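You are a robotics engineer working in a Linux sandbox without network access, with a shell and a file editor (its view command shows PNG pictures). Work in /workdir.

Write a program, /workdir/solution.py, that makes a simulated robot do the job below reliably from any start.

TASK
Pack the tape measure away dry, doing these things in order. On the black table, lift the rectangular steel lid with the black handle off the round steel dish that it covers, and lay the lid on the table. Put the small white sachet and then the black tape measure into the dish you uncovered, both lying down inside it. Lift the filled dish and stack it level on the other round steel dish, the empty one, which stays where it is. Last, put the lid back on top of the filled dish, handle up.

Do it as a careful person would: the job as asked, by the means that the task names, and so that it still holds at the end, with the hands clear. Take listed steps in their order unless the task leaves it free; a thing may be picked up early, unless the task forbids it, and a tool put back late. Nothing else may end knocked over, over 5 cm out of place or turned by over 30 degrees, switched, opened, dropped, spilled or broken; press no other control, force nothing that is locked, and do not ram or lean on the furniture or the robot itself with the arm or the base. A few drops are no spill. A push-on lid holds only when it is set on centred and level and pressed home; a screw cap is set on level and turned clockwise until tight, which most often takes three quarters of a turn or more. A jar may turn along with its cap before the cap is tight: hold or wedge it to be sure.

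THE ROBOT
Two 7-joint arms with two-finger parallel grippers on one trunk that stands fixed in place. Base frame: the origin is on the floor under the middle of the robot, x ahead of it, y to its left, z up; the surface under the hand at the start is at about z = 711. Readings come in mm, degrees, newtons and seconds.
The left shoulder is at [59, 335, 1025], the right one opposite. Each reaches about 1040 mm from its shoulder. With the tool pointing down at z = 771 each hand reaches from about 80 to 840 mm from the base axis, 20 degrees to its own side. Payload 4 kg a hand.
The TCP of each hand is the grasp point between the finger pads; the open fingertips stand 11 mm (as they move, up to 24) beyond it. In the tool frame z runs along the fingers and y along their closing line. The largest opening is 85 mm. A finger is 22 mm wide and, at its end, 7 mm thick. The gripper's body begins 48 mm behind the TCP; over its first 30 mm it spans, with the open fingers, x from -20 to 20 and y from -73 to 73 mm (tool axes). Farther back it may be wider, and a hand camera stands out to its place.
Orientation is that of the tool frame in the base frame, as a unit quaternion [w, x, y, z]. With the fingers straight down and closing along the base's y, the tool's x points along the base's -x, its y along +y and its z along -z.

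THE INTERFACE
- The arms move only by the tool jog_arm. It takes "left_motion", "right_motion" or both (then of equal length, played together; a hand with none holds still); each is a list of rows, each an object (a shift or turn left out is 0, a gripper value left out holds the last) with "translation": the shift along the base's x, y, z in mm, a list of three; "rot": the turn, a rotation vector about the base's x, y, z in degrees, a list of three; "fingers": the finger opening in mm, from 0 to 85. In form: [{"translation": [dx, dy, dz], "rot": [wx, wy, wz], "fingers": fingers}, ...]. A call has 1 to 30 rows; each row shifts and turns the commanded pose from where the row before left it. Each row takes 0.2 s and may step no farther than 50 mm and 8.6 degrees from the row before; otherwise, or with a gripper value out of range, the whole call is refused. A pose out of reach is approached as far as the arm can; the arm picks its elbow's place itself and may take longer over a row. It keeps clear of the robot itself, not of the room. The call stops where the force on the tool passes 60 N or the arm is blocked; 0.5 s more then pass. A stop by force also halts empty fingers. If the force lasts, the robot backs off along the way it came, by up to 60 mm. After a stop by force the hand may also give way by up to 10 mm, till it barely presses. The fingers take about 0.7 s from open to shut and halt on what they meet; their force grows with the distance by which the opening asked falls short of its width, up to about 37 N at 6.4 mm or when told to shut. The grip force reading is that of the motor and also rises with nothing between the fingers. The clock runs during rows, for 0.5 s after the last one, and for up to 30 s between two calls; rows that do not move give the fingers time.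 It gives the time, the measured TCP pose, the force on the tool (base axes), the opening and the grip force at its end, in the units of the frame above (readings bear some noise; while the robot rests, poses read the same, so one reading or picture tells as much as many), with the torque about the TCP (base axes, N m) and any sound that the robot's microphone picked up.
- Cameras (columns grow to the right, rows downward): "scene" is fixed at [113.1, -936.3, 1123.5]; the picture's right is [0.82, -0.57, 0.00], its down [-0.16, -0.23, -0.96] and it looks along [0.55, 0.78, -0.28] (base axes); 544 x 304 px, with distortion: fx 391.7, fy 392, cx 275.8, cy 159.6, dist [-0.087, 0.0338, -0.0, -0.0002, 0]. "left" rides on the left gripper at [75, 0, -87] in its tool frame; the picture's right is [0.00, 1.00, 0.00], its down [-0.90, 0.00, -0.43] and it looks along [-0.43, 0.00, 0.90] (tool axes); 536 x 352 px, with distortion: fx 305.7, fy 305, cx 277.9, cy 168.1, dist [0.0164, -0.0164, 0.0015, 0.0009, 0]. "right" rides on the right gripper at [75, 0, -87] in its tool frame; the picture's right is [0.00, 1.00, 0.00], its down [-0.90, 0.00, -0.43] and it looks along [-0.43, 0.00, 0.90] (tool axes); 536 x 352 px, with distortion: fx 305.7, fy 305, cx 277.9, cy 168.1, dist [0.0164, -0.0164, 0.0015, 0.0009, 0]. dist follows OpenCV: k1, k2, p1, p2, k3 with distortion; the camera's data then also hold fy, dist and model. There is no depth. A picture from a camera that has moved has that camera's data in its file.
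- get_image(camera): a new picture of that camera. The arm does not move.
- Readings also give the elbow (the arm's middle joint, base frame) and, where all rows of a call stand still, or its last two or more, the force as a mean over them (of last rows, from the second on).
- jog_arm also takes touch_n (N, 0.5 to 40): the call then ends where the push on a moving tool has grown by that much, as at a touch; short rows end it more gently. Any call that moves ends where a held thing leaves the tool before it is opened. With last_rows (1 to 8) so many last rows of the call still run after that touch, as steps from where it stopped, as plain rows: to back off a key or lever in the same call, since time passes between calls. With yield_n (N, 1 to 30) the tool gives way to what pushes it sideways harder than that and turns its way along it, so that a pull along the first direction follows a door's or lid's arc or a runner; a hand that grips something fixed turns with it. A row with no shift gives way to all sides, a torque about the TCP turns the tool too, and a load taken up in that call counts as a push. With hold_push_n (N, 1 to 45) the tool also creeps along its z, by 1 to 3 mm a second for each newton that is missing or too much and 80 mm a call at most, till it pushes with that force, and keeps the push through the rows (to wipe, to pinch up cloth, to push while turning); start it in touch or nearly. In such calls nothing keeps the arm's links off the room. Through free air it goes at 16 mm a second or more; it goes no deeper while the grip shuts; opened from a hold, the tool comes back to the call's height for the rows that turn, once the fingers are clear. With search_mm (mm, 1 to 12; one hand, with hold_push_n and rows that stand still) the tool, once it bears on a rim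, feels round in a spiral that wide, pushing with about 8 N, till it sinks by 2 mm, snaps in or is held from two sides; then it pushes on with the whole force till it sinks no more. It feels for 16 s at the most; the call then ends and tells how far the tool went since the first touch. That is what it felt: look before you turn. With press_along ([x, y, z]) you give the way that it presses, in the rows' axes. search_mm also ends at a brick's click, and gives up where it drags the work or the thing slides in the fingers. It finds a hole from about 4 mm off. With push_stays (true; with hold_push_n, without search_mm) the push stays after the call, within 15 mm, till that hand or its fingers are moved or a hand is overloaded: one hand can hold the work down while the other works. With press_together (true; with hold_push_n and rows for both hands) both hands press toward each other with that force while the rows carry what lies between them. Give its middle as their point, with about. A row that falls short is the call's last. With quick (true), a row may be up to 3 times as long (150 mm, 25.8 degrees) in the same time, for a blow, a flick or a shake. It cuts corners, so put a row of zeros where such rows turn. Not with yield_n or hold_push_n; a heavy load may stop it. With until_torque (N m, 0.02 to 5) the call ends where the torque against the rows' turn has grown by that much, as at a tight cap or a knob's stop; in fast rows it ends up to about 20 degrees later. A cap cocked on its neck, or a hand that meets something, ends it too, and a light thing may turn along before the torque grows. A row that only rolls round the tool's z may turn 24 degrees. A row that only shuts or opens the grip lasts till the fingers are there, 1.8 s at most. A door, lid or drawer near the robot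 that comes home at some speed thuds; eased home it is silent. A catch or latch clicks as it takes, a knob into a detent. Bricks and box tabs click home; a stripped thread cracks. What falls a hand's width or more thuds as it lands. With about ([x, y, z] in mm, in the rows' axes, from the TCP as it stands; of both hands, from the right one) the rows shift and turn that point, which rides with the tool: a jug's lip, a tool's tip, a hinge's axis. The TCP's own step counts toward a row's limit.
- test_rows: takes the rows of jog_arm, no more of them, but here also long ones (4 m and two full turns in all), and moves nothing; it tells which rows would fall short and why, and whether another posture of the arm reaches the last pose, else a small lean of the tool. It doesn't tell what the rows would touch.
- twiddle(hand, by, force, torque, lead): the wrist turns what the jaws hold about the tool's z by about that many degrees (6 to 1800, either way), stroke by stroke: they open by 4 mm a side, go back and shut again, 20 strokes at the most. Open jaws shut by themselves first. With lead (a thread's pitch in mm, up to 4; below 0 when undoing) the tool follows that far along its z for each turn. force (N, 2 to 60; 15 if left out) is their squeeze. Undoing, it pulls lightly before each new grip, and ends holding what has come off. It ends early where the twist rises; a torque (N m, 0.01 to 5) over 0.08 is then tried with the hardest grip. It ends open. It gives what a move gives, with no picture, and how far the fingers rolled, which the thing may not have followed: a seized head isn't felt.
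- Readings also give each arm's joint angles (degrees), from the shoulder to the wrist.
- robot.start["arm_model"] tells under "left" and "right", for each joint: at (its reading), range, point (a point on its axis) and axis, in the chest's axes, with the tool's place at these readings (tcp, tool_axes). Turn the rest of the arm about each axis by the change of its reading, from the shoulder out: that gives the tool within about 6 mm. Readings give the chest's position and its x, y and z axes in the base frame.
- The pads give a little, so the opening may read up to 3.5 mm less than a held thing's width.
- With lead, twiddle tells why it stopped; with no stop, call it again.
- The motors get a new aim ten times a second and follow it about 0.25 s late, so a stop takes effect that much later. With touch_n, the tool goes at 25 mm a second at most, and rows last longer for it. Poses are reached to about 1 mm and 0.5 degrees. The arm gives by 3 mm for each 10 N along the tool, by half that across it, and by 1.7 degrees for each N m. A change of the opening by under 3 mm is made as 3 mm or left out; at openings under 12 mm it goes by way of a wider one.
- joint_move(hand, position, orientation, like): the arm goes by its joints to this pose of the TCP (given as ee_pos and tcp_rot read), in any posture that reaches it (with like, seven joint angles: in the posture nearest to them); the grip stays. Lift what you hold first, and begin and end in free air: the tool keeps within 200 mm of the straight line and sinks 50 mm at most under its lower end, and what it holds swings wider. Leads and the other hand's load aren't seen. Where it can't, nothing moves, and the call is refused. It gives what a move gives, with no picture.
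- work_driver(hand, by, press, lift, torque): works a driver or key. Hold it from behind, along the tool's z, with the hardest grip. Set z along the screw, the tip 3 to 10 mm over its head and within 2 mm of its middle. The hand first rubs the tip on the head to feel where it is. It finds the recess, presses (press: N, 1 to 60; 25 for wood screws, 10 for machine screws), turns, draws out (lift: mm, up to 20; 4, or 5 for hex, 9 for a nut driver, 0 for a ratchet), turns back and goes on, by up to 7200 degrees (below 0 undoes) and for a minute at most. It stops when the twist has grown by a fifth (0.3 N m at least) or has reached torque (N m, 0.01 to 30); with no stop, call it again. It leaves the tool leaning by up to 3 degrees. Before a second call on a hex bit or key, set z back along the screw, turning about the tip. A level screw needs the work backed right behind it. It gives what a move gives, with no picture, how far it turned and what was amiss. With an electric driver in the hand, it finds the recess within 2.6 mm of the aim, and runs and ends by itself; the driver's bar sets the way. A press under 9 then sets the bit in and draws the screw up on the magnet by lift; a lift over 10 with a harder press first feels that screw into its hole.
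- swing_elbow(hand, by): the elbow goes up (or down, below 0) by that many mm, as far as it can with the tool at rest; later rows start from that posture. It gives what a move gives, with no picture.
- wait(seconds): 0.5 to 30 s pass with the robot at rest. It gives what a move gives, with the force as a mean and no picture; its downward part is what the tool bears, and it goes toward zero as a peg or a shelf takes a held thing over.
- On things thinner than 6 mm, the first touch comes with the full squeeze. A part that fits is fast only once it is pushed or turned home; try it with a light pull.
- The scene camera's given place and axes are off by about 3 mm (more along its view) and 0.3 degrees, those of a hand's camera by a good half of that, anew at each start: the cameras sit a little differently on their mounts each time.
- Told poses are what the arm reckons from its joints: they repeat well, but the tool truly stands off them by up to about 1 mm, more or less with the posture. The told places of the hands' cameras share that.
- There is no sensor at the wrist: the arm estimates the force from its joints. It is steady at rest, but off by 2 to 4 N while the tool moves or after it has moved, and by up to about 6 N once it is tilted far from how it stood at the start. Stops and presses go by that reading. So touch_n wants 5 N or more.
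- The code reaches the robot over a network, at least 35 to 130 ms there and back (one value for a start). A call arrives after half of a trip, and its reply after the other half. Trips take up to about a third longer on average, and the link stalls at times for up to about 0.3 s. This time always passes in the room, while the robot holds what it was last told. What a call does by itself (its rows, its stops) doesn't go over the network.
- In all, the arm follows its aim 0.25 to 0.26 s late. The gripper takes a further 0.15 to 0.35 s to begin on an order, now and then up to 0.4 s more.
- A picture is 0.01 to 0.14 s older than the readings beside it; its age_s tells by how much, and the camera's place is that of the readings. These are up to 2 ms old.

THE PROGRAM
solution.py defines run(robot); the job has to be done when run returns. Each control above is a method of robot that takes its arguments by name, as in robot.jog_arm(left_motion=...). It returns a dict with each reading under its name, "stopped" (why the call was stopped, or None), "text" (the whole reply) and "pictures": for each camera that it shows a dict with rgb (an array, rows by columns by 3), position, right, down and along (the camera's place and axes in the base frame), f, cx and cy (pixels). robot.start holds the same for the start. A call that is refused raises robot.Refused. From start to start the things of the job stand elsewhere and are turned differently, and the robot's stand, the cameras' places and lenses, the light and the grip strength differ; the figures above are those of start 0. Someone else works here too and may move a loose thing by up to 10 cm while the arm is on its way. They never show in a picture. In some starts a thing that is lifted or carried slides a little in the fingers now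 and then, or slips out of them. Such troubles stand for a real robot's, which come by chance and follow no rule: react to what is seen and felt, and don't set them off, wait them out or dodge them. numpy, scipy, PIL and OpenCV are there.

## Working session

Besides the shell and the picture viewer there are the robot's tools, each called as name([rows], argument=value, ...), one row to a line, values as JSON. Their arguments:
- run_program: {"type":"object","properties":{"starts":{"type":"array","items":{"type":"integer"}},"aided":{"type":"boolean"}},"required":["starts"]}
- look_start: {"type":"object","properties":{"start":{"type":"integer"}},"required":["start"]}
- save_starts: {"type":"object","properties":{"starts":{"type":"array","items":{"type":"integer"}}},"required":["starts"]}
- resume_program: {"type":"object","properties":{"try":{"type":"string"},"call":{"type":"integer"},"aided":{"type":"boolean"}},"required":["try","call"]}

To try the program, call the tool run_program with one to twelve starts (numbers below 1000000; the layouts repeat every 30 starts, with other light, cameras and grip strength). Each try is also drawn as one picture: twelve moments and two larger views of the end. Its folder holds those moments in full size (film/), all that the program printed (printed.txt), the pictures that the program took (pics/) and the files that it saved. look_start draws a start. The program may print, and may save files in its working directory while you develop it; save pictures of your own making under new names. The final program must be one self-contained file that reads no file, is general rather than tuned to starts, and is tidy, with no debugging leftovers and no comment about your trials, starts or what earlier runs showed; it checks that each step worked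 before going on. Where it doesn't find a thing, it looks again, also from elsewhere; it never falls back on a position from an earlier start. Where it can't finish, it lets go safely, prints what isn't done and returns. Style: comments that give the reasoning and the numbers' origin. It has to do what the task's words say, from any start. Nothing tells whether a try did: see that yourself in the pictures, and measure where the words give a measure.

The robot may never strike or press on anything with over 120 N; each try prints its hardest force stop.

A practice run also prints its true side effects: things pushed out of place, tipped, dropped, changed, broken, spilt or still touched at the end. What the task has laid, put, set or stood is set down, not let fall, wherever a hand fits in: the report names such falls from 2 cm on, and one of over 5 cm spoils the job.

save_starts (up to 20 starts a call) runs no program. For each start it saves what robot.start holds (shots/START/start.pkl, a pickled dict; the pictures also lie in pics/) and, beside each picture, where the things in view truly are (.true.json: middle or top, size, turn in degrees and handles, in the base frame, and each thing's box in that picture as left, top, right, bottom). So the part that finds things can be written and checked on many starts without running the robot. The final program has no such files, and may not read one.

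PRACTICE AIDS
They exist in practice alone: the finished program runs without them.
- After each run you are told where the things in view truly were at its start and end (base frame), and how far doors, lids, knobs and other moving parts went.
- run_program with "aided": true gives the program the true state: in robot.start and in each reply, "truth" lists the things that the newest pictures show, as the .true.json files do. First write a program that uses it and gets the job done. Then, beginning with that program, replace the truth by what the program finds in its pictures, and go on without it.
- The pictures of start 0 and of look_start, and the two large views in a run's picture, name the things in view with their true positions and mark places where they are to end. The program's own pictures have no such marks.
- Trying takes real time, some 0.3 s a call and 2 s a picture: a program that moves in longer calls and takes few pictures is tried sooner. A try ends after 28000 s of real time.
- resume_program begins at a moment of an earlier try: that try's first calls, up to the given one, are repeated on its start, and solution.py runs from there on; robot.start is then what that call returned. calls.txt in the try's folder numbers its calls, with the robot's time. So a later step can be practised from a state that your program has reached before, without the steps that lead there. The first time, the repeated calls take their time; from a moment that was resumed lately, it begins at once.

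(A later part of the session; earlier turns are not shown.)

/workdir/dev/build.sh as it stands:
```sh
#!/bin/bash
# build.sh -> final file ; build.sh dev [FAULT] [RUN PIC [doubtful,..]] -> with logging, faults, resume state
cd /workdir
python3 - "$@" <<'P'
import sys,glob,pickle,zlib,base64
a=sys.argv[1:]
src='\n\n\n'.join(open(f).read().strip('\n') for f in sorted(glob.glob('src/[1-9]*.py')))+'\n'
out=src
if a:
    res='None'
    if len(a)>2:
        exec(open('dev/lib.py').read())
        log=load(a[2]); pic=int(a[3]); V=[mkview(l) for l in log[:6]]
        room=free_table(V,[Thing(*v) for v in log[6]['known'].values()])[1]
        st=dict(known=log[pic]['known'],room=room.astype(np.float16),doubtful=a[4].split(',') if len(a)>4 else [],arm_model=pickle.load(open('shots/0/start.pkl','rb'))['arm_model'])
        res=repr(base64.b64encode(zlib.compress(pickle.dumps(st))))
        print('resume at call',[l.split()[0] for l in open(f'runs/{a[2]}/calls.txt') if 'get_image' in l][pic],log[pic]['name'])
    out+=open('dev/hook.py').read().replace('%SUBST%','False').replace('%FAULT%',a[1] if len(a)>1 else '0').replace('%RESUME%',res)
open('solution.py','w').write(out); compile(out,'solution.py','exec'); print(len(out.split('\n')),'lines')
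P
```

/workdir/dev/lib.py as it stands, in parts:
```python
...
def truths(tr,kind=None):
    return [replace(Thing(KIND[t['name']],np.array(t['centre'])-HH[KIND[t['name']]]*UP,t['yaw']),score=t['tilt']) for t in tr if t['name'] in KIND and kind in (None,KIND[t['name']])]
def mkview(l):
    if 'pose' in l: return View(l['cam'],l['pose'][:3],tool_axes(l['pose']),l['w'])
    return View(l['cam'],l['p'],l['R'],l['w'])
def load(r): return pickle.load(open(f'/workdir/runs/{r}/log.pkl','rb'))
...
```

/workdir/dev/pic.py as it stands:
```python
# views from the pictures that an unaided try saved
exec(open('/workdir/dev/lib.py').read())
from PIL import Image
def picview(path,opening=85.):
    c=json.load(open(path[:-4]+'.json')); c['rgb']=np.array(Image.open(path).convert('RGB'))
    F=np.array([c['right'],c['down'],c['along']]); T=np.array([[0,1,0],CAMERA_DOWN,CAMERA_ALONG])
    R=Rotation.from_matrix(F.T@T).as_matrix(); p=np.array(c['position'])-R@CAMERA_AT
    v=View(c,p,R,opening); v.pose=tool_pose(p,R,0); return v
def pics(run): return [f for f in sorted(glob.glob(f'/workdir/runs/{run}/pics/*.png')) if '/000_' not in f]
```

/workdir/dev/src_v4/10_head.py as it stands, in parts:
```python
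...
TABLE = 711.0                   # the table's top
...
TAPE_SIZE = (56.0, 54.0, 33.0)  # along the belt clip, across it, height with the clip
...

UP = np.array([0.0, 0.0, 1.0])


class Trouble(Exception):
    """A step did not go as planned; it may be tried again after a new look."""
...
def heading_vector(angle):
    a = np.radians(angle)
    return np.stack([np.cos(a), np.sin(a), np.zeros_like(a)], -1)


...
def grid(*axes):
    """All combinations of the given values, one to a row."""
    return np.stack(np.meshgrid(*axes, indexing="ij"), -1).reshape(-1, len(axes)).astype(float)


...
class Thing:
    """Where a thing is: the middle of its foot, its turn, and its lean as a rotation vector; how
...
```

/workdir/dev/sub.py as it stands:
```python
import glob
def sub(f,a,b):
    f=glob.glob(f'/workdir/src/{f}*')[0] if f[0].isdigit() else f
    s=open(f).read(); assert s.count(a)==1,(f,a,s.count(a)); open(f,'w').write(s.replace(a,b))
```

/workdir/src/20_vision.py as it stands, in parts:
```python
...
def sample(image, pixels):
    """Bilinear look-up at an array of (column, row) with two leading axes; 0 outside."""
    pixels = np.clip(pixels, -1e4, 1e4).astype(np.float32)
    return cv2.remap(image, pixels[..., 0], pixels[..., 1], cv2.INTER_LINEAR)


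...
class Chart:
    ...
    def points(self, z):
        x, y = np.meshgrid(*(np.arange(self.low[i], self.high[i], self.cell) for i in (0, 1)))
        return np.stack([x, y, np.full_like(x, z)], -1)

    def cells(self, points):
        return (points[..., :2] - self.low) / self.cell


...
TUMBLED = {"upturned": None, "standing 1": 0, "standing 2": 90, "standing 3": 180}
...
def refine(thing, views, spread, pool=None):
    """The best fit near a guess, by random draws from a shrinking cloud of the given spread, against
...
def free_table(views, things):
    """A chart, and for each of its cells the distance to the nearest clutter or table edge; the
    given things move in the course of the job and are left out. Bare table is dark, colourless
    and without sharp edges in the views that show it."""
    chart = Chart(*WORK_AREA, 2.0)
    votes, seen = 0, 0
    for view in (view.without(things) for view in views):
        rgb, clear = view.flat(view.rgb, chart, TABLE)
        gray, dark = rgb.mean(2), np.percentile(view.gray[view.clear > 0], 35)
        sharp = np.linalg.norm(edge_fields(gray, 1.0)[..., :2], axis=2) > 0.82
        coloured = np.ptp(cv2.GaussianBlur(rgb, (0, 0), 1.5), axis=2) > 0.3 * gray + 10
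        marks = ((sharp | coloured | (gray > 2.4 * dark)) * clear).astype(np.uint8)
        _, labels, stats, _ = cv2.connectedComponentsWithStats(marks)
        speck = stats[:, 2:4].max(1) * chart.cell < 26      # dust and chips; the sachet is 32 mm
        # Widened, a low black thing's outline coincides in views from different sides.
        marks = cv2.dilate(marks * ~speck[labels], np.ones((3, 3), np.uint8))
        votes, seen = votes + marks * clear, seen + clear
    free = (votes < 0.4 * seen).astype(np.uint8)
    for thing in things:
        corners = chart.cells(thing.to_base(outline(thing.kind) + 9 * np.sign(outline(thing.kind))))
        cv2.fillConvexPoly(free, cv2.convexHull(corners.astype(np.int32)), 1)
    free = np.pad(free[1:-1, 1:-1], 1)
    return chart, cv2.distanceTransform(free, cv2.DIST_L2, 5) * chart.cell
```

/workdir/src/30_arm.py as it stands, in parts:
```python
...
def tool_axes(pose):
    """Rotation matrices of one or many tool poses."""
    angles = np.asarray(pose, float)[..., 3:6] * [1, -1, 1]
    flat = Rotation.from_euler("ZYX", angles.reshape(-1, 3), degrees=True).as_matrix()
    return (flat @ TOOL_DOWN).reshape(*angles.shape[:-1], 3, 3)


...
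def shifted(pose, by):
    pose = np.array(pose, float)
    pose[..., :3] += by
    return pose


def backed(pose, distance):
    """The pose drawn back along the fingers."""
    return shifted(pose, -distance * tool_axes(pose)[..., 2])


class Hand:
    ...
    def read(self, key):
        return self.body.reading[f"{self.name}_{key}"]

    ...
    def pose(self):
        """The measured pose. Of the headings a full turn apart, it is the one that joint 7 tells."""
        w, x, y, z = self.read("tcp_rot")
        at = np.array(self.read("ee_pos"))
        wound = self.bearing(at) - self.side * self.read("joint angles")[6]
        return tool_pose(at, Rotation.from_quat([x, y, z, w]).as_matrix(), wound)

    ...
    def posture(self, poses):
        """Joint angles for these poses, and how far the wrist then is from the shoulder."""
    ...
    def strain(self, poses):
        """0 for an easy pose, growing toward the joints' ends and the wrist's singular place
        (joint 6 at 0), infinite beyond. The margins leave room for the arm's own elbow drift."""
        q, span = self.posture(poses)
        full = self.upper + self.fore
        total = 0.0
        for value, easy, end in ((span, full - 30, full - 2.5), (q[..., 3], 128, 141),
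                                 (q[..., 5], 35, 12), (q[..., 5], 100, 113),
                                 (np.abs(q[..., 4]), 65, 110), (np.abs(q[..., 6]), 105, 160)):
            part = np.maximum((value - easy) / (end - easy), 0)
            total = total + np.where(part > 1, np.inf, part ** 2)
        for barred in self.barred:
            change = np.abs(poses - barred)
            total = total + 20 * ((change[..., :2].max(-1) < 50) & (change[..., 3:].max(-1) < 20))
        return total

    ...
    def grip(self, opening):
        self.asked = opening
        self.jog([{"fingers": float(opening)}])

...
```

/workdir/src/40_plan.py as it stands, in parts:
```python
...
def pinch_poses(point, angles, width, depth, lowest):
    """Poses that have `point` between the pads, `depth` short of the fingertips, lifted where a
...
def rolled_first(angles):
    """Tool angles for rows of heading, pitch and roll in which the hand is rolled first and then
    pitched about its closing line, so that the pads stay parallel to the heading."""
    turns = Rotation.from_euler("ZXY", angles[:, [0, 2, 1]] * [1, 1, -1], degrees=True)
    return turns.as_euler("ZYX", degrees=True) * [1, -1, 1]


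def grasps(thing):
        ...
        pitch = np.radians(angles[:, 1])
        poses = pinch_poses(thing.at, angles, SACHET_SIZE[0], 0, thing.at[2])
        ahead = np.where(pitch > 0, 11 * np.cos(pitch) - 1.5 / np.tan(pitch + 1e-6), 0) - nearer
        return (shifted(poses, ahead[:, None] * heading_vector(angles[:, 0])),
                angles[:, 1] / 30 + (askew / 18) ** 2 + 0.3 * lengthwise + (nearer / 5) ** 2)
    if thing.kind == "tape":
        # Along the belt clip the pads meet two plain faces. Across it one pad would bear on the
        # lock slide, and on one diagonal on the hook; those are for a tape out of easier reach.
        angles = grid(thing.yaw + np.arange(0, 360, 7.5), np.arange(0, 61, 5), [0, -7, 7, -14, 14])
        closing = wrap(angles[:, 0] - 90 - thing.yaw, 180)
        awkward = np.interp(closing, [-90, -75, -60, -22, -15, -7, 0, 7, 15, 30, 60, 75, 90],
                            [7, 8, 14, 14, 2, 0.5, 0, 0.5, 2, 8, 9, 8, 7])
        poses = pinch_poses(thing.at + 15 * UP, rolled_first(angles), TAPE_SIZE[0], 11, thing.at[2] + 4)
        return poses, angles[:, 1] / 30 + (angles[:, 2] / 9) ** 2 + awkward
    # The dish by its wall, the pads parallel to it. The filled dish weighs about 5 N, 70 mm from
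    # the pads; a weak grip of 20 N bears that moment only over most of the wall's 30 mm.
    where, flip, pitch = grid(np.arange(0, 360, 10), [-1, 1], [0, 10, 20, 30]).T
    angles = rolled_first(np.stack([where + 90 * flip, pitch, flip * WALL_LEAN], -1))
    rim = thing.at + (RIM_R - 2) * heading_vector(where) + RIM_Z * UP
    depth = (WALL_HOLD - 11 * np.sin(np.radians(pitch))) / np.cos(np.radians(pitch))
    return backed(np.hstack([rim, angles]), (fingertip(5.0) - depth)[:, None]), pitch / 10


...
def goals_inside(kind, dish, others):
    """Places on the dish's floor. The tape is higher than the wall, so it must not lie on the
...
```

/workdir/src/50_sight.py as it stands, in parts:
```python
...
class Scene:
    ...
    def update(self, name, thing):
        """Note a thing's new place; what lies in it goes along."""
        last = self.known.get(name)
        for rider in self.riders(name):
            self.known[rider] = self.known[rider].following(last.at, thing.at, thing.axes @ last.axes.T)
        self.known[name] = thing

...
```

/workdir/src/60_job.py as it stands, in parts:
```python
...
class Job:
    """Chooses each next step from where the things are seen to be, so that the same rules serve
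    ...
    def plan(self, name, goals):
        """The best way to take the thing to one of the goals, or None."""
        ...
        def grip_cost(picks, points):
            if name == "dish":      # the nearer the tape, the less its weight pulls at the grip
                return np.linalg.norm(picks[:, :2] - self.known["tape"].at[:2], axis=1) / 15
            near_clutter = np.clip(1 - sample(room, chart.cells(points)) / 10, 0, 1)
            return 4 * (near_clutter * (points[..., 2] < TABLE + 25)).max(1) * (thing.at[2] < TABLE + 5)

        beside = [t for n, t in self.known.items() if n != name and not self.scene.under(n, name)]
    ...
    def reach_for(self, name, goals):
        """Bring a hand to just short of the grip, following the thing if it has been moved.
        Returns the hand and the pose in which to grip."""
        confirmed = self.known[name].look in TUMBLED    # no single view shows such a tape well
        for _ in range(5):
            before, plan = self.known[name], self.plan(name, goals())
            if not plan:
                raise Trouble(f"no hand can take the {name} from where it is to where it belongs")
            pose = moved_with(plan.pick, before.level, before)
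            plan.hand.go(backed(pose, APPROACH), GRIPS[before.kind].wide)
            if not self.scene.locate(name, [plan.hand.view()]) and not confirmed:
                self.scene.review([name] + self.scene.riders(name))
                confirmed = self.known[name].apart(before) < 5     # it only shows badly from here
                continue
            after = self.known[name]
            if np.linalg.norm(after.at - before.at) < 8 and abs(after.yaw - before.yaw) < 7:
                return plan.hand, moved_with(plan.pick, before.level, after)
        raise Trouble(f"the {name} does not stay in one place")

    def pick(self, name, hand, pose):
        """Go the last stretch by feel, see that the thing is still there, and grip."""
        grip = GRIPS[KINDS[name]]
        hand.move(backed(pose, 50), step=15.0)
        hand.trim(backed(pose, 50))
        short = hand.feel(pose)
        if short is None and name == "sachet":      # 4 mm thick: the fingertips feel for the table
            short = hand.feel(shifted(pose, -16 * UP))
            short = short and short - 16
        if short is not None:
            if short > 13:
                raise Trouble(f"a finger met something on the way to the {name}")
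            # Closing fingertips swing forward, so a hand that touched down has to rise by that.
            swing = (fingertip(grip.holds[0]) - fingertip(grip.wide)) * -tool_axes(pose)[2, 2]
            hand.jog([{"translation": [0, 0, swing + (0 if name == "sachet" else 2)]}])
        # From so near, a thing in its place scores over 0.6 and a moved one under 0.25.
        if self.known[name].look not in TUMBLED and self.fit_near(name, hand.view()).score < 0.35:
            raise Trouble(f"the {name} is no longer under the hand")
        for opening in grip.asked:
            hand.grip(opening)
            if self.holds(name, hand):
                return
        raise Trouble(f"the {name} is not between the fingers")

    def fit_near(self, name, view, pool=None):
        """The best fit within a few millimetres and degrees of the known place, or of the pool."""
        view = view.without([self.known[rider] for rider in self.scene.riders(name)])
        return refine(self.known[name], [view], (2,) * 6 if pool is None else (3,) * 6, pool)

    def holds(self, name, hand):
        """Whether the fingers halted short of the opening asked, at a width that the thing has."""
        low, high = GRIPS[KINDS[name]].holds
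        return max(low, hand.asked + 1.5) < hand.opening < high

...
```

```bash
cd /workdir && python3 - <<'E'
exec(open('/workdir/dev/pic.py').read())
v=picview('/workdir/runs/028_start1026/pics/173_right.png')
def study(v,at,name=''):
    spare=Thing('dish',np.array([*at,711.]),score=1)
    lv=refine(Thing('dish',np.array([*at,725.])),[v],(3,3,0,3,0,0))
    ln=refine(lv,[v],(3,)*6)
    print(name,'level',lv.at,round(lv.score,3),'lean',ln.at,ln.lean,round(ln.tilt,1),round(ln.score,3))
study(v,[536,276],'1026')
# all logged looks at the stacked dish, with the true tilt
for r in sorted(glob.glob('/workdir/runs/02[0-9]*/log.pkl')):
    for i,l in enumerate(pickle.load(open(r,'rb'))):
        if 'seek:dish' in l['name'] and 'pack' not in l['name']:
            T=[t for t in truths(l['truth'] or [],'dish') if t.at[2]>720]
            L=[t for t in truths(l['truth'] or [],'lid') if t.at[2]>740]
            if T and not L: study(mkview(l),T[0].at[:2],f"{r.split('/')[-2]} #{i} true z{T[0].at[2]:.0f} tilt{T[0].score}")
E
```

```text
1026 level [540.  274.6 725. ] 0.794 lean [540.2 275.  726.1] [ 1.3 -0.7] 1.4 0.818
020_start88 #27 true z725 tilt0 level [744.3 216.9 725. ] 0.886 lean [744. 217. 726.] [1.1 1. ] 1.5 0.912
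021_start121 #94 true z725 tilt0 level [640.7 296.5 725. ] 0.873 lean [640.5 296.6 725.1] [0.2 0.8] 0.9 0.876
021_start122 #47 true z729 tilt6 level [861.7 168.3 725. ] 0.603 lean [861.7 164.7 734.4] [-5.1  0.8] 5.1 0.806
021_start124 #45 true z729 tilt5 level [764.3 159.2 725. ] 0.503 lean [766.5 166.3 735.4] [-1.1  5. ] 5.1 0.959
021_start124 #46 true z729 tilt5 level [770.3 166.3 725. ] 0.698 lean [765.  164.5 731.9] [-0.7  3.8] 3.8 0.833
021_start125 #55 true z725 tilt0 level [945.4 240.1 725. ] 0.892 lean [944.6 240.4 727.3] [0.4 0.5] 0.6 0.935
021_start126 #49 true z725 tilt0 level [534.  275.9 725. ] 0.843 lean [533.4 276.2 724.4] [0.9 1.4] 1.7 0.853
021_start128 #45 true z725 tilt0 level [883.5 275.  725. ] 0.866 lean [883.  275.9 728.2] [0.5 0.1] 0.5 0.951
021_start131 #40 true z725 tilt0 level [ 560.1 -147.1  725. ] 0.797 lean [ 560.6 -147.2  725.5] [-0.7 -1.7] 1.9 0.812
021_start133 #48 true z725 tilt0 level [612.5 -62.9 725. ] 0.89 lean [612.3 -63.3 725.8] [-1.9  0.3] 2.0 0.903
022_start122 #0 true z729 tilt6 level [861.6 168.  725. ] 0.602 lean [861.4 164.9 734.2] [-4.5  1.1] 4.6 0.804
022_start122 #2 true z725 tilt0 level [860.2 173.7 725. ] 0.869 lean [859.5 173.8 727.1] [0.7 0.2] 0.7 0.908
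023_start121 #27 true z725 tilt0 level [634.7 279.8 725. ] 0.869 lean [634.5 280.4 726.4] [0.1 0.3] 0.3 0.892
024_start165 #36 true z726 tilt2 level [847.  219.5 725. ] 0.906 lean [846.5 219.8 726.2] [0.2 1.5] 1.5 0.926
024_start167 #40 true z725 tilt0 level [920.7 230.2 725. ] 0.607 lean [919.1 232.4 731.7] [0.3 0.3] 0.5 0.906
024_start168 #42 true z725 tilt0 level [858.5 173.  725. ] 0.89 lean [858.1 173.8 727.8] [0.1 0.6] 0.6 0.952
024_start169 #35 true z729 tilt5 level [620.3 316.1 725. ] 0.678 lean [619.9 314.2 728.7] [1.2 4.9] 5.0 0.858
024_start169 #36 true z729 tilt5 level [620.9 312.6 725. ] 0.742 lean [619.8 315.  729.7] [1.8 4.3] 4.7 0.938
024_start169 #38 true z725 tilt0 level [624.2 313.  725. ] 0.875 lean [624.1 313.1 725.6] [-0.3  0.3] 0.4 0.885
024_start170 #35 true z725 tilt0 level [601.8 293.  725. ] 0.865 lean [601.5 293.3 726.4] [0.1 0.8] 0.8 0.888
024_start172 #50 true z727 tilt2 level [875.2 283.9 725. ] 0.754 lean [873.9 285.3 729.5] [1.8 2.2] 2.9 0.847
024_start172 #52 true z725 tilt0 level [875.6 286.9 725. ] 0.81 lean [875.  287.9 728.5] [ 0.8 -0.3] 0.9 0.939
024_start173 #37 true z725 tilt0 level [662.1 311.9 725. ] 0.654 lean [660.5 313.6 730.4] [0.9 0.4] 1.0 0.9
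024_start174 #50 true z725 tilt0 level [ 454.  -117.8  725. ] 0.872 lean [ 454.9 -118.3  727.8] [-1.  -1.1] 1.5 0.914
024_start174 #54 true z725 tilt0 level [ 450.2 -115.6  725. ] 0.83 lean [ 450.5 -115.2  726.6] [ 0.8 -1.2] 1.5 0.846
024_start176 #39 true z725 tilt0 level [938.5 214.1 725. ] 0.862 lean [937.8 214.4 727.3] [-0.1  0.2] 0.2 0.906
024_start179 #34 true z725 tilt0 level [740.1 206.5 725. ] 0.904 lean [740.  206.9 726.5] [0.3 0.1] 0.3 0.919
029_start1021 #38 true z727 tilt3 level [637.6 283.9 725. ] 0.579 lean [635.1 280.2 733.5] [0.7 3. ] 3.0 0.845
029_start1021 #39 true z727 tilt3 level [637.1 284.  725. ] 0.563 lean [634.8 280.  733.2] [0.7 2.8] 2.9 0.839
029_start1021 #40 true z727 tilt3 level [637.4 283.4 725. ] 0.583 lean [634.3 280.1 733. ] [1.1 3.3] 3.5 0.845
029_start1021 #42 true z725 tilt0 level [640.9 279.1 725. ] 0.744 lean [639.5 279.9 728.9] [-0.4  0.6] 0.7 0.91
029_start1023 #43 true z725 tilt0 level [712.2 138.7 725. ] 0.885 lean [711.9 138.8 725.9] [0.4 0.4] 0.5 0.895
029_start1026 #35 true z727 tilt2 level [536.8 272.8 725. ] 0.822 lean [535.2 274.5 728.1] [-1.7  1.1] 2.0 0.908
029_start1027 #43 true z726 tilt2 level [471.1 -97.9 725. ] 0.717 lean [471.5 -98.8 729.1] [1.4 1.7] 2.2 0.888
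```

```bash
cd /workdir && python3 - <<'E'
exec(open('dev/sub.py').read())
sub('60','''        """Bring a hand to just short of the grip, following the thing if it has been moved.
        Returns the hand and the pose in which to grip."""
        confirmed = self.known[name].look in TUMBLED    # no single view shows such a tape well
        for _ in range(5):
''','''        """Bring a hand to just short of the grip, following the thing if it has been moved.
        Returns the hand and the pose in which to grip. Two cameras can disagree by 10 mm, so the
        shift that passes without a new plan grows from look to look."""
        confirmed = self.known[name].look in TUMBLED    # no single view shows such a tape well
        for slack in (8, 12, 16, 16, 16):
''')
sub('60','''            if np.linalg.norm(after.at - before.at) < 8 and abs(after.yaw - before.yaw) < 7:
''','''            if max(np.linalg.norm(after.at - before.at), abs(after.yaw - before.yaw)) < slack:
''')
sub('60','''            near_clutter = np.clip(1 - sample(room, chart.cells(points)) / 10, 0, 1)
            return 4 * (near_clutter * (points[..., 2] < TABLE + 25)).max(1) * (thing.at[2] < TABLE + 5)
''','''            # Low parts of the hand should stay 10 mm off the clutter, which is charted generously.
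            near_clutter = np.clip((10 - sample(room, chart.cells(points))) / 25, 0, 1)
            return 6 * (near_clutter * (points[..., 2] < TABLE + 25)).max(1) * (thing.at[2] < TABLE + 5)
''')
sub('20','''    """A chart, and for each of its cells the distance to the nearest clutter or table edge; the
    given things move in the course of the job and are left out. Bare table is dark, colourless
    and without sharp edges in the views that show it."""''','''    """A chart, and for each of its cells the distance to the nearest clutter or table edge, below 0
    within clutter; the given things move in the course of the job and are left out. Bare table is
    dark, colourless and without sharp edges in the views that show it."""''')
sub('20','''    return chart, cv2.distanceTransform(free, cv2.DIST_L2, 5) * chart.cell
''','''    outside, within = (cv2.distanceTransform(mask, cv2.DIST_L2, 5) for mask in (free, 1 - free))
    return chart, (outside - within) * chart.cell
''') if open('src/20_vision.py').read().endswith('\n') else sub('20','''    return chart, cv2.distanceTransform(free, cv2.DIST_L2, 5) * chart.cell''','''    outside, within = (cv2.distanceTransform(mask, cv2.DIST_L2, 5) for mask in (free, 1 - free))
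    return chart, (outside - within) * chart.cell
''')
sub('40','''        angles = grid(thing.yaw + np.arange(0, 360, 7.5), np.arange(0, 61, 5), [0, -7, 7, -14, 14])
        closing''','''        # The open fingers have 11 mm of room a side, and may give up 5 of it to pass clutter.
        options = grid(thing.yaw + np.arange(0, 360, 7.5), np.arange(0, 61, 5),
                       [0, -7, 7, -14, 14], [0, -5, 5])
        angles, aside = options[:, :3], options[:, 3]
        closing''')
sub('40','''        return poses, angles[:, 1] / 30 + (angles[:, 2] / 9) ** 2 + awkward
''','''        return (shifted(poses, aside[:, None] * heading_vector(angles[:, 0] + 90)),
                angles[:, 1] / 30 + (angles[:, 2] / 9) ** 2 + awkward + np.abs(aside) / 7)
''')
sub('30','''        """0 for an easy pose, growing toward the joints' ends and the wrist's singular place
        (joint 6 at 0), infinite beyond. The margins leave room for the arm's own elbow drift."""
        q, span = self.posture(poses)
        full = self.upper + self.fore
        total = 0.0
''','''        """0 for an easy pose, growing toward the joints' ends and the wrist's singular place
        (joint 6 at 0), infinite beyond. The margins leave room for the arm's own elbow drift.
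        It also grows as the wrist comes within 200 mm of where the other hand is parked."""
        q, span = self.posture(poses)
        full = self.upper + self.fore
        parked = np.linalg.norm(backed(poses, self.length)[..., :2] - self.rest[:2] * [1, -1], axis=-1)
        total = (np.maximum(200 - parked, 0) / 40) ** 2
''')
E
dev/build.sh; cat dev/plantest.py | head -50
```

```text
1700 lines
exec(open('/workdir/dev/lib.py').read())
np.set_printoptions(suppress=True,precision=0,linewidth=200)
from multiprocessing import Pool
class Rb: pass
def one(s):
    rb=Rb(); rb.start=pickle.load(open(f'shots/{s}/start.pkl','rb')); job=Job(rb); K=job.known
    th=json.load(open(f'shots/{s}/pics/000_left.true.json'))['things']
    g=lambda n,k:[Thing(k,np.array([*t['centre'][:2],TABLE]),t['yaw'],score=1) for t in th if t['name']==n]
    lid=g('parts bath lid','lid')[0]; K['dish'],K['spare']=sorted(g('steel parts dish','dish'),key=lambda d:d.apart(lid)); K['sachet']=g('desiccant sachet','sachet')[0]; K['tape']=g('tape measure','tape')[0]
    ch=Chart(*WORK_AREA,2.0); job.scene.table=(ch,np.full(ch.points(0).shape[:2],100,np.float32))
    out=[]; t0=time.time()
    for n in ('sachet','tape'):
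        G=goals_inside(n,K['dish'],[K['sachet']] if n=='tape' else []); p=job.plan(n,G)
        if p is None: out.append(f'{n} NONE {len(G)}'); break
        K[n]=Thing(n,p.goal[:3],p.goal[3],score=1)
        dense=lambda t,S:t.to_base(grid(np.linspace(-.5,.5,30),np.linspace(-.5,.5,30),[0.5])*S)
        x=np.linalg.norm((dense(K[n],SACHET_SIZE)-K['dish'].at)[:,:2],axis=1).min() if n=='sachet' else gap(K[n],dense(K['sachet'],SACHET_SIZE)).min()
        out.append(f"{n} {p.hand.name[0]} c{p.cost:.1f} {p.pick[3:]}>{p.place[3]:.0f} r{K[n].apart(K['dish']):.0f} gap{x:.0f}")
    return f"{s} "+' | '.join(out)+' %.1fs'%(time.time()-t0)
with Pool(2) as P: print('\n'.join(P.map(one,range(30))))
```

```bash
cd /workdir && python3 - <<'E'
exec(open('dev/sub.py').read())
sub('60','''        for opening in grip.asked:
            hand.grip(opening)
            if self.holds(name, hand):
                return
        raise Trouble(f"the {name} is not between the fingers")
''','''        for opening in grip.asked:
            hand.grip(opening)
            if self.holds(name, hand):
                break
        else:
            raise Trouble(f"the {name} is not between the fingers")
        if name == "tape":      # the closing fingers have drawn it to their middle
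            tape, closing = self.known[name], tool_axes(pose)[:, 1]
            aside = (tape.at + TAPE_MIDDLE - pose[:3]) @ closing
            self.known[name] = replace(tape, at=tape.at - aside * closing * [1, 1, 0])
''')
sub('40','''pinch_poses(thing.at + 15 * UP, rolled_first(angles), TAPE_SIZE[0], 11, thing.at[2] + 4)''','''pinch_poses(thing.at + TAPE_MIDDLE, rolled_first(angles), TAPE_SIZE[0], 11, thing.at[2] + 4)''')
sub('10','''UP = np.array([0.0, 0.0, 1.0])
''','''UP = np.array([0.0, 0.0, 1.0])
TAPE_MIDDLE = 15 * UP           # of its case, over its foot
''')
E
dev/build.sh dev 0; time python3 dev/plantest.py; python3 - <<'E'
exec(open('/workdir/dev/pic.py').read())
log=load('029_start1023')
class Rb: pass
rb=Rb(); rb.start=pickle.load(open('shots/3/start.pkl','rb')); job=Job(rb)
V=[mkview(l) for l in log[:6]]
job.scene.table=free_table(V,[Thing(*v) for v in log[6]['known'].values()])
job.known.update({k:Thing(*v) for k,v in log[25]['known'].items()})
t0=time.time(); p=job.plan('tape',goals_inside('tape',job.known['dish'],[job.known['sachet']])); print(job.known['tape'].at,p.cost,p.pick,p.place,time.time()-t0)
E
```

```text
1829 lines
0 sachet r c1.9 [19. 24.  0.]>0 r36 gap16 | tape l c0.4 [-48.  -0.   0.]>-0 r23 gap12 1.0s
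1 sachet l c1.2 [-13.  18.   0.]>30 r36 gap20 | tape l c0.7 [27. -0.  0.]>30 r17 gap8 0.8s
2 sachet r c1.1 [-11.  18.   0.]>-30 r36 gap20 | tape l c0.2 [-48.  -0.   0.]>-30 r23 gap16 0.9s
3 sachet l c4.2 [-43.  51.   0.]>-113 r36 gap16 | tape l c0.4 [-83.  -0.   0.]>-120 r23 gap12 0.9s
4 sachet r c2.3 [39. 42.  0.]>90 r36 gap20 | tape l c0.4 [-136.   -0.    0.]>-90 r23 gap16 1.1s
5 sachet r c1.7 [44. 30.  0.]>90 r36 gap20 | tape r c0.8 [-3. -0.  0.]>90 r23 gap16 1.2s
6 sachet l c2.3 [-50.  39.   0.]>-90 r36 gap20 | tape l c0.9 [28. -0.  0.]>-90 r23 gap16 1.0s
7 sachet r c1.2 [-15.  21.   0.]>0 r36 gap20 | tape l c3.3 [-73.  35.   9.]>-5 r17 gap8 0.6s
8 sachet l c3.2 [-34.  42.   0.]>-90 r36 gap16 | tape l c0.7 [ 9. -0.  0.]>90 r23 gap12 0.9s
9 sachet l c0.9 [-25.   0.   0.]>-30 r32 gap16 | tape l c0.4 [ 4. -0.  0.]>-30 r23 gap12 1.0s
10 sachet l c1.4 [-111.   21.    0.]>-60 r36 gap20 | tape l c1.4 [-26.  30.   0.]>-60 r23 gap16 0.6s
11 sachet r c1.4 [-40.  18.   0.]>0 r36 gap20 | tape l c0.8 [ 2. 20.  0.]>0 r23 gap16 0.6s
12 sachet r c3.7 [20. 45.  0.]>-30 r36 gap20 | tape l c0.4 [-65.  -0.   0.]>-30 r23 gap16 0.8s
13 sachet r c1.5 [113.  18.   0.]>30 r36 gap20 | tape l c3.5 [-75.  30.   8.]>-57 r23 gap15 0.8s
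14 sachet l c4.6 [-41.  54.   0.]>-120 r36 gap19 | tape r c0.4 [107.  -0.   0.]>60 r23 gap11 1.0s
15 sachet l c1.1 [29. 21.  0.]>30 r36 gap20 | tape l c0.8 [-73.  -0.   0.]>30 r23 gap16 0.9s
16 sachet r c1.2 [-24.  21.   0.]>0 r36 gap20 | tape l c1.5 [10. 25.  0.]>-0 r17 gap8 0.7s
17 sachet l c0.9 [-85.  15.   0.]>-90 r36 gap20 | tape l c0.5 [-30.  -0.   0.]>-90 r23 gap16 0.9s
18 sachet l c0.9 [-2.  0.  0.]>0 r32 gap16 | tape l c0.4 [34. -0.  0.]>-0 r23 gap12 1.2s
19 sachet l c2.3 [-54.  36.   0.]>-90 r36 gap20 | tape r c0.9 [-31.  -0.   0.]>90 r23 gap16 1.1s
20 sachet l c2.1 [-9. 27.  0.]>30 r36 gap16 | tape l c0.8 [-66.  -0.   0.]>30 r23 gap12 0.9s
21 sachet r c1.5 [19. 24.  0.]>0 r36 gap20 | tape l c1.0 [-131.   -0.    0.]>0 r23 gap16 1.0s
22 sachet l c3.4 [-19.  45.   0.]>-90 r36 gap20 | tape l c1.0 [19. -0.  0.]>-90 r23 gap16 0.8s
23 sachet l c1.1 [-60.  15.   0.]>-90 r36 gap20 | tape l c0.2 [-103.   -0.    0.]>-90 r23 gap16 1.1s
24 sachet r c1.2 [-15.  21.   0.]>0 r36 gap20 | tape l c1.4 [11. 35.  0.]>-0 r23 gap16 0.7s
25 sachet l c0.9 [-90.  15.   0.]>-90 r36 gap20 | tape l c0.2 [-103.   -0.    0.]>-90 r23 gap16 1.1s
26 sachet l c2.2 [-37.  36.   0.]>-90 r36 gap20 | tape l c0.7 [-1. -0.  0.]>-90 r23 gap16 0.9s
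27 sachet l c1.2 [-31.   0.   0.]>-30 r32 gap16 | tape r c0.8 [70. -0.  0.]>-30 r23 gap12 1.3s
28 sachet l c3.8 [ 6. 48.  0.]>60 r36 gap16 | tape l c1.0 [-67.  -0.   0.]>60 r23 gap12 1.0s
29 sachet r c1.1 [39. 15.  0.]>30 r36 gap20 | tape l c0.1 [31. -0.  0.]>30 r23 gap16 0.9s
[ 452.7 -115.9  711. ] 5.183397440575097 [ 449.8 -116.3  744.7   97.7   -0.    14. ] [546.7  96.1 758.7 -60.   -0.   14. ] 1.1246814727783203
real	0m15.164s
user	0m26.165s
sys	0m1.580s
```

```bash
cd /workdir && sed -i 's|(angles\[:, 2\] / 9) \*\* 2 + awkward + np.abs(aside) / 7|(angles[:, 2] / 7) ** 2 + awkward + np.abs(aside) / 8|' src/40_plan.py && dev/build.sh dev 0; python3 dev/plantest.py | awk '$1==7||$1==13||$1==10||$1==24'; python3 - <<'E'
exec(open('/workdir/dev/pic.py').read())
log=load('029_start1023')
class Rb: pass
rb=Rb(); rb.start=pickle.load(open('shots/3/start.pkl','rb')); job=Job(rb)
V=[mkview(l) for l in log[:6]]
job.scene.table=free_table(V,[Thing(*v) for v in log[6]['known'].values()])
job.known.update({k:Thing(*v) for k,v in log[25]['known'].items()})
t0=time.time(); p=job.plan('tape',goals_inside('tape',job.known['dish'],[job.known['sachet']])); print(job.known['tape'].at,p.cost,p.pick,p.place,time.time()-t0)
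E
```

```text
1829 lines
7 sachet r c1.2 [-15.  21.   0.]>0 r36 gap20 | tape l c3.7 [-73.  35.   9.]>-5 r17 gap8 0.7s
10 sachet l c1.4 [-111.   21.    0.]>-60 r36 gap20 | tape l c1.4 [-26.  30.   0.]>-60 r23 gap16 0.7s
13 sachet r c1.5 [113.  18.   0.]>30 r36 gap20 | tape l c3.9 [-75.  30.   8.]>-57 r23 gap15 0.9s
24 sachet r c1.2 [-15.  21.   0.]>0 r36 gap20 | tape l c1.4 [11. 35.  0.]>-0 r23 gap16 0.7s
[ 452.7 -115.9  711. ] 6.674358639869629 [ 449.8 -116.3  744.7   97.7   -0.    14. ] [546.7  96.1 758.7 -60.   -0.   14. ] 1.1908881664276123
```

```bash
cd /workdir && sed -i 's|(angles\[:, 2\] / 7) \*\* 2 + awkward|np.abs(angles[:, 2] / 7) ** 3 + awkward|' src/40_plan.py && dev/build.sh dev 0; python3 dev/plantest.py | awk '$1==7||$1==13||$1==10||$1==24'; python3 - <<'E'
exec(open('/workdir/dev/pic.py').read())
log=load('029_start1023')
class Rb: pass
rb=Rb(); rb.start=pickle.load(open('shots/3/start.pkl','rb')); job=Job(rb)
V=[mkview(l) for l in log[:6]]
job.scene.table=free_table(V,[Thing(*v) for v in log[6]['known'].values()])
job.known.update({k:Thing(*v) for k,v in log[25]['known'].items()})
t0=time.time(); p=job.plan('tape',goals_inside('tape',job.known['dish'],[job.known['sachet']])); print(job.known['tape'].at,p.cost,p.pick,p.place,time.time()-t0)
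E
sed -n '/if thing.kind == "tape":/,/# The dish by/p' src/40_plan.py
```

```text
1829 lines
7 sachet r c1.2 [-15.  21.   0.]>0 r36 gap20 | tape l c3.7 [-73.  35.   9.]>-5 r17 gap8 0.7s
10 sachet l c1.4 [-111.   21.    0.]>-60 r36 gap20 | tape l c1.4 [-26.  30.   0.]>-60 r23 gap16 0.7s
13 sachet r c1.5 [113.  18.   0.]>30 r36 gap20 | tape l c3.9 [-75.  30.   8.]>-57 r23 gap15 0.9s
24 sachet r c1.2 [-15.  21.   0.]>0 r36 gap20 | tape l c1.4 [11. 35.  0.]>-0 r23 gap16 0.7s
[ 452.7 -115.9  711. ] 6.845164122681842 [ 457.6 -115.3  734.6  -82.3   -0.     0. ] [545.5 102.4 748.6 -60.   -0.    0. ] 1.2176904678344727
    if thing.kind == "tape":
        # Along the belt clip the pads meet two plain faces. Across it one pad would bear on the
        # lock slide, and on one diagonal on the hook; those are for a tape out of easier reach.
        # The open fingers have 11 mm of room a side, and may give up 5 of it to pass clutter.
        options = grid(thing.yaw + np.arange(0, 360, 7.5), np.arange(0, 61, 5),
                       [0, -7, 7, -14, 14], [0, -5, 5])
        angles, aside = options[:, :3], options[:, 3]
        closing = wrap(angles[:, 0] - 90 - thing.yaw, 180)
        awkward = np.interp(closing, [-90, -75, -60, -22, -15, -7, 0, 7, 15, 30, 60, 75, 90],
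                            [7, 8, 14, 14, 2, 0.5, 0, 0.5, 2, 8, 9, 8, 7])
        poses = pinch_poses(thing.at + TAPE_MIDDLE, rolled_first(angles), TAPE_SIZE[0], 11, thing.at[2] + 4)
        return (shifted(poses, aside[:, None] * heading_vector(angles[:, 0] + 90)),
                angles[:, 1] / 30 + np.abs(angles[:, 2] / 7) ** 3 + awkward + np.abs(aside) / 8)
    # The dish by its wall, the pads parallel to it. The filled dish weighs about 5 N, 70 mm from
```

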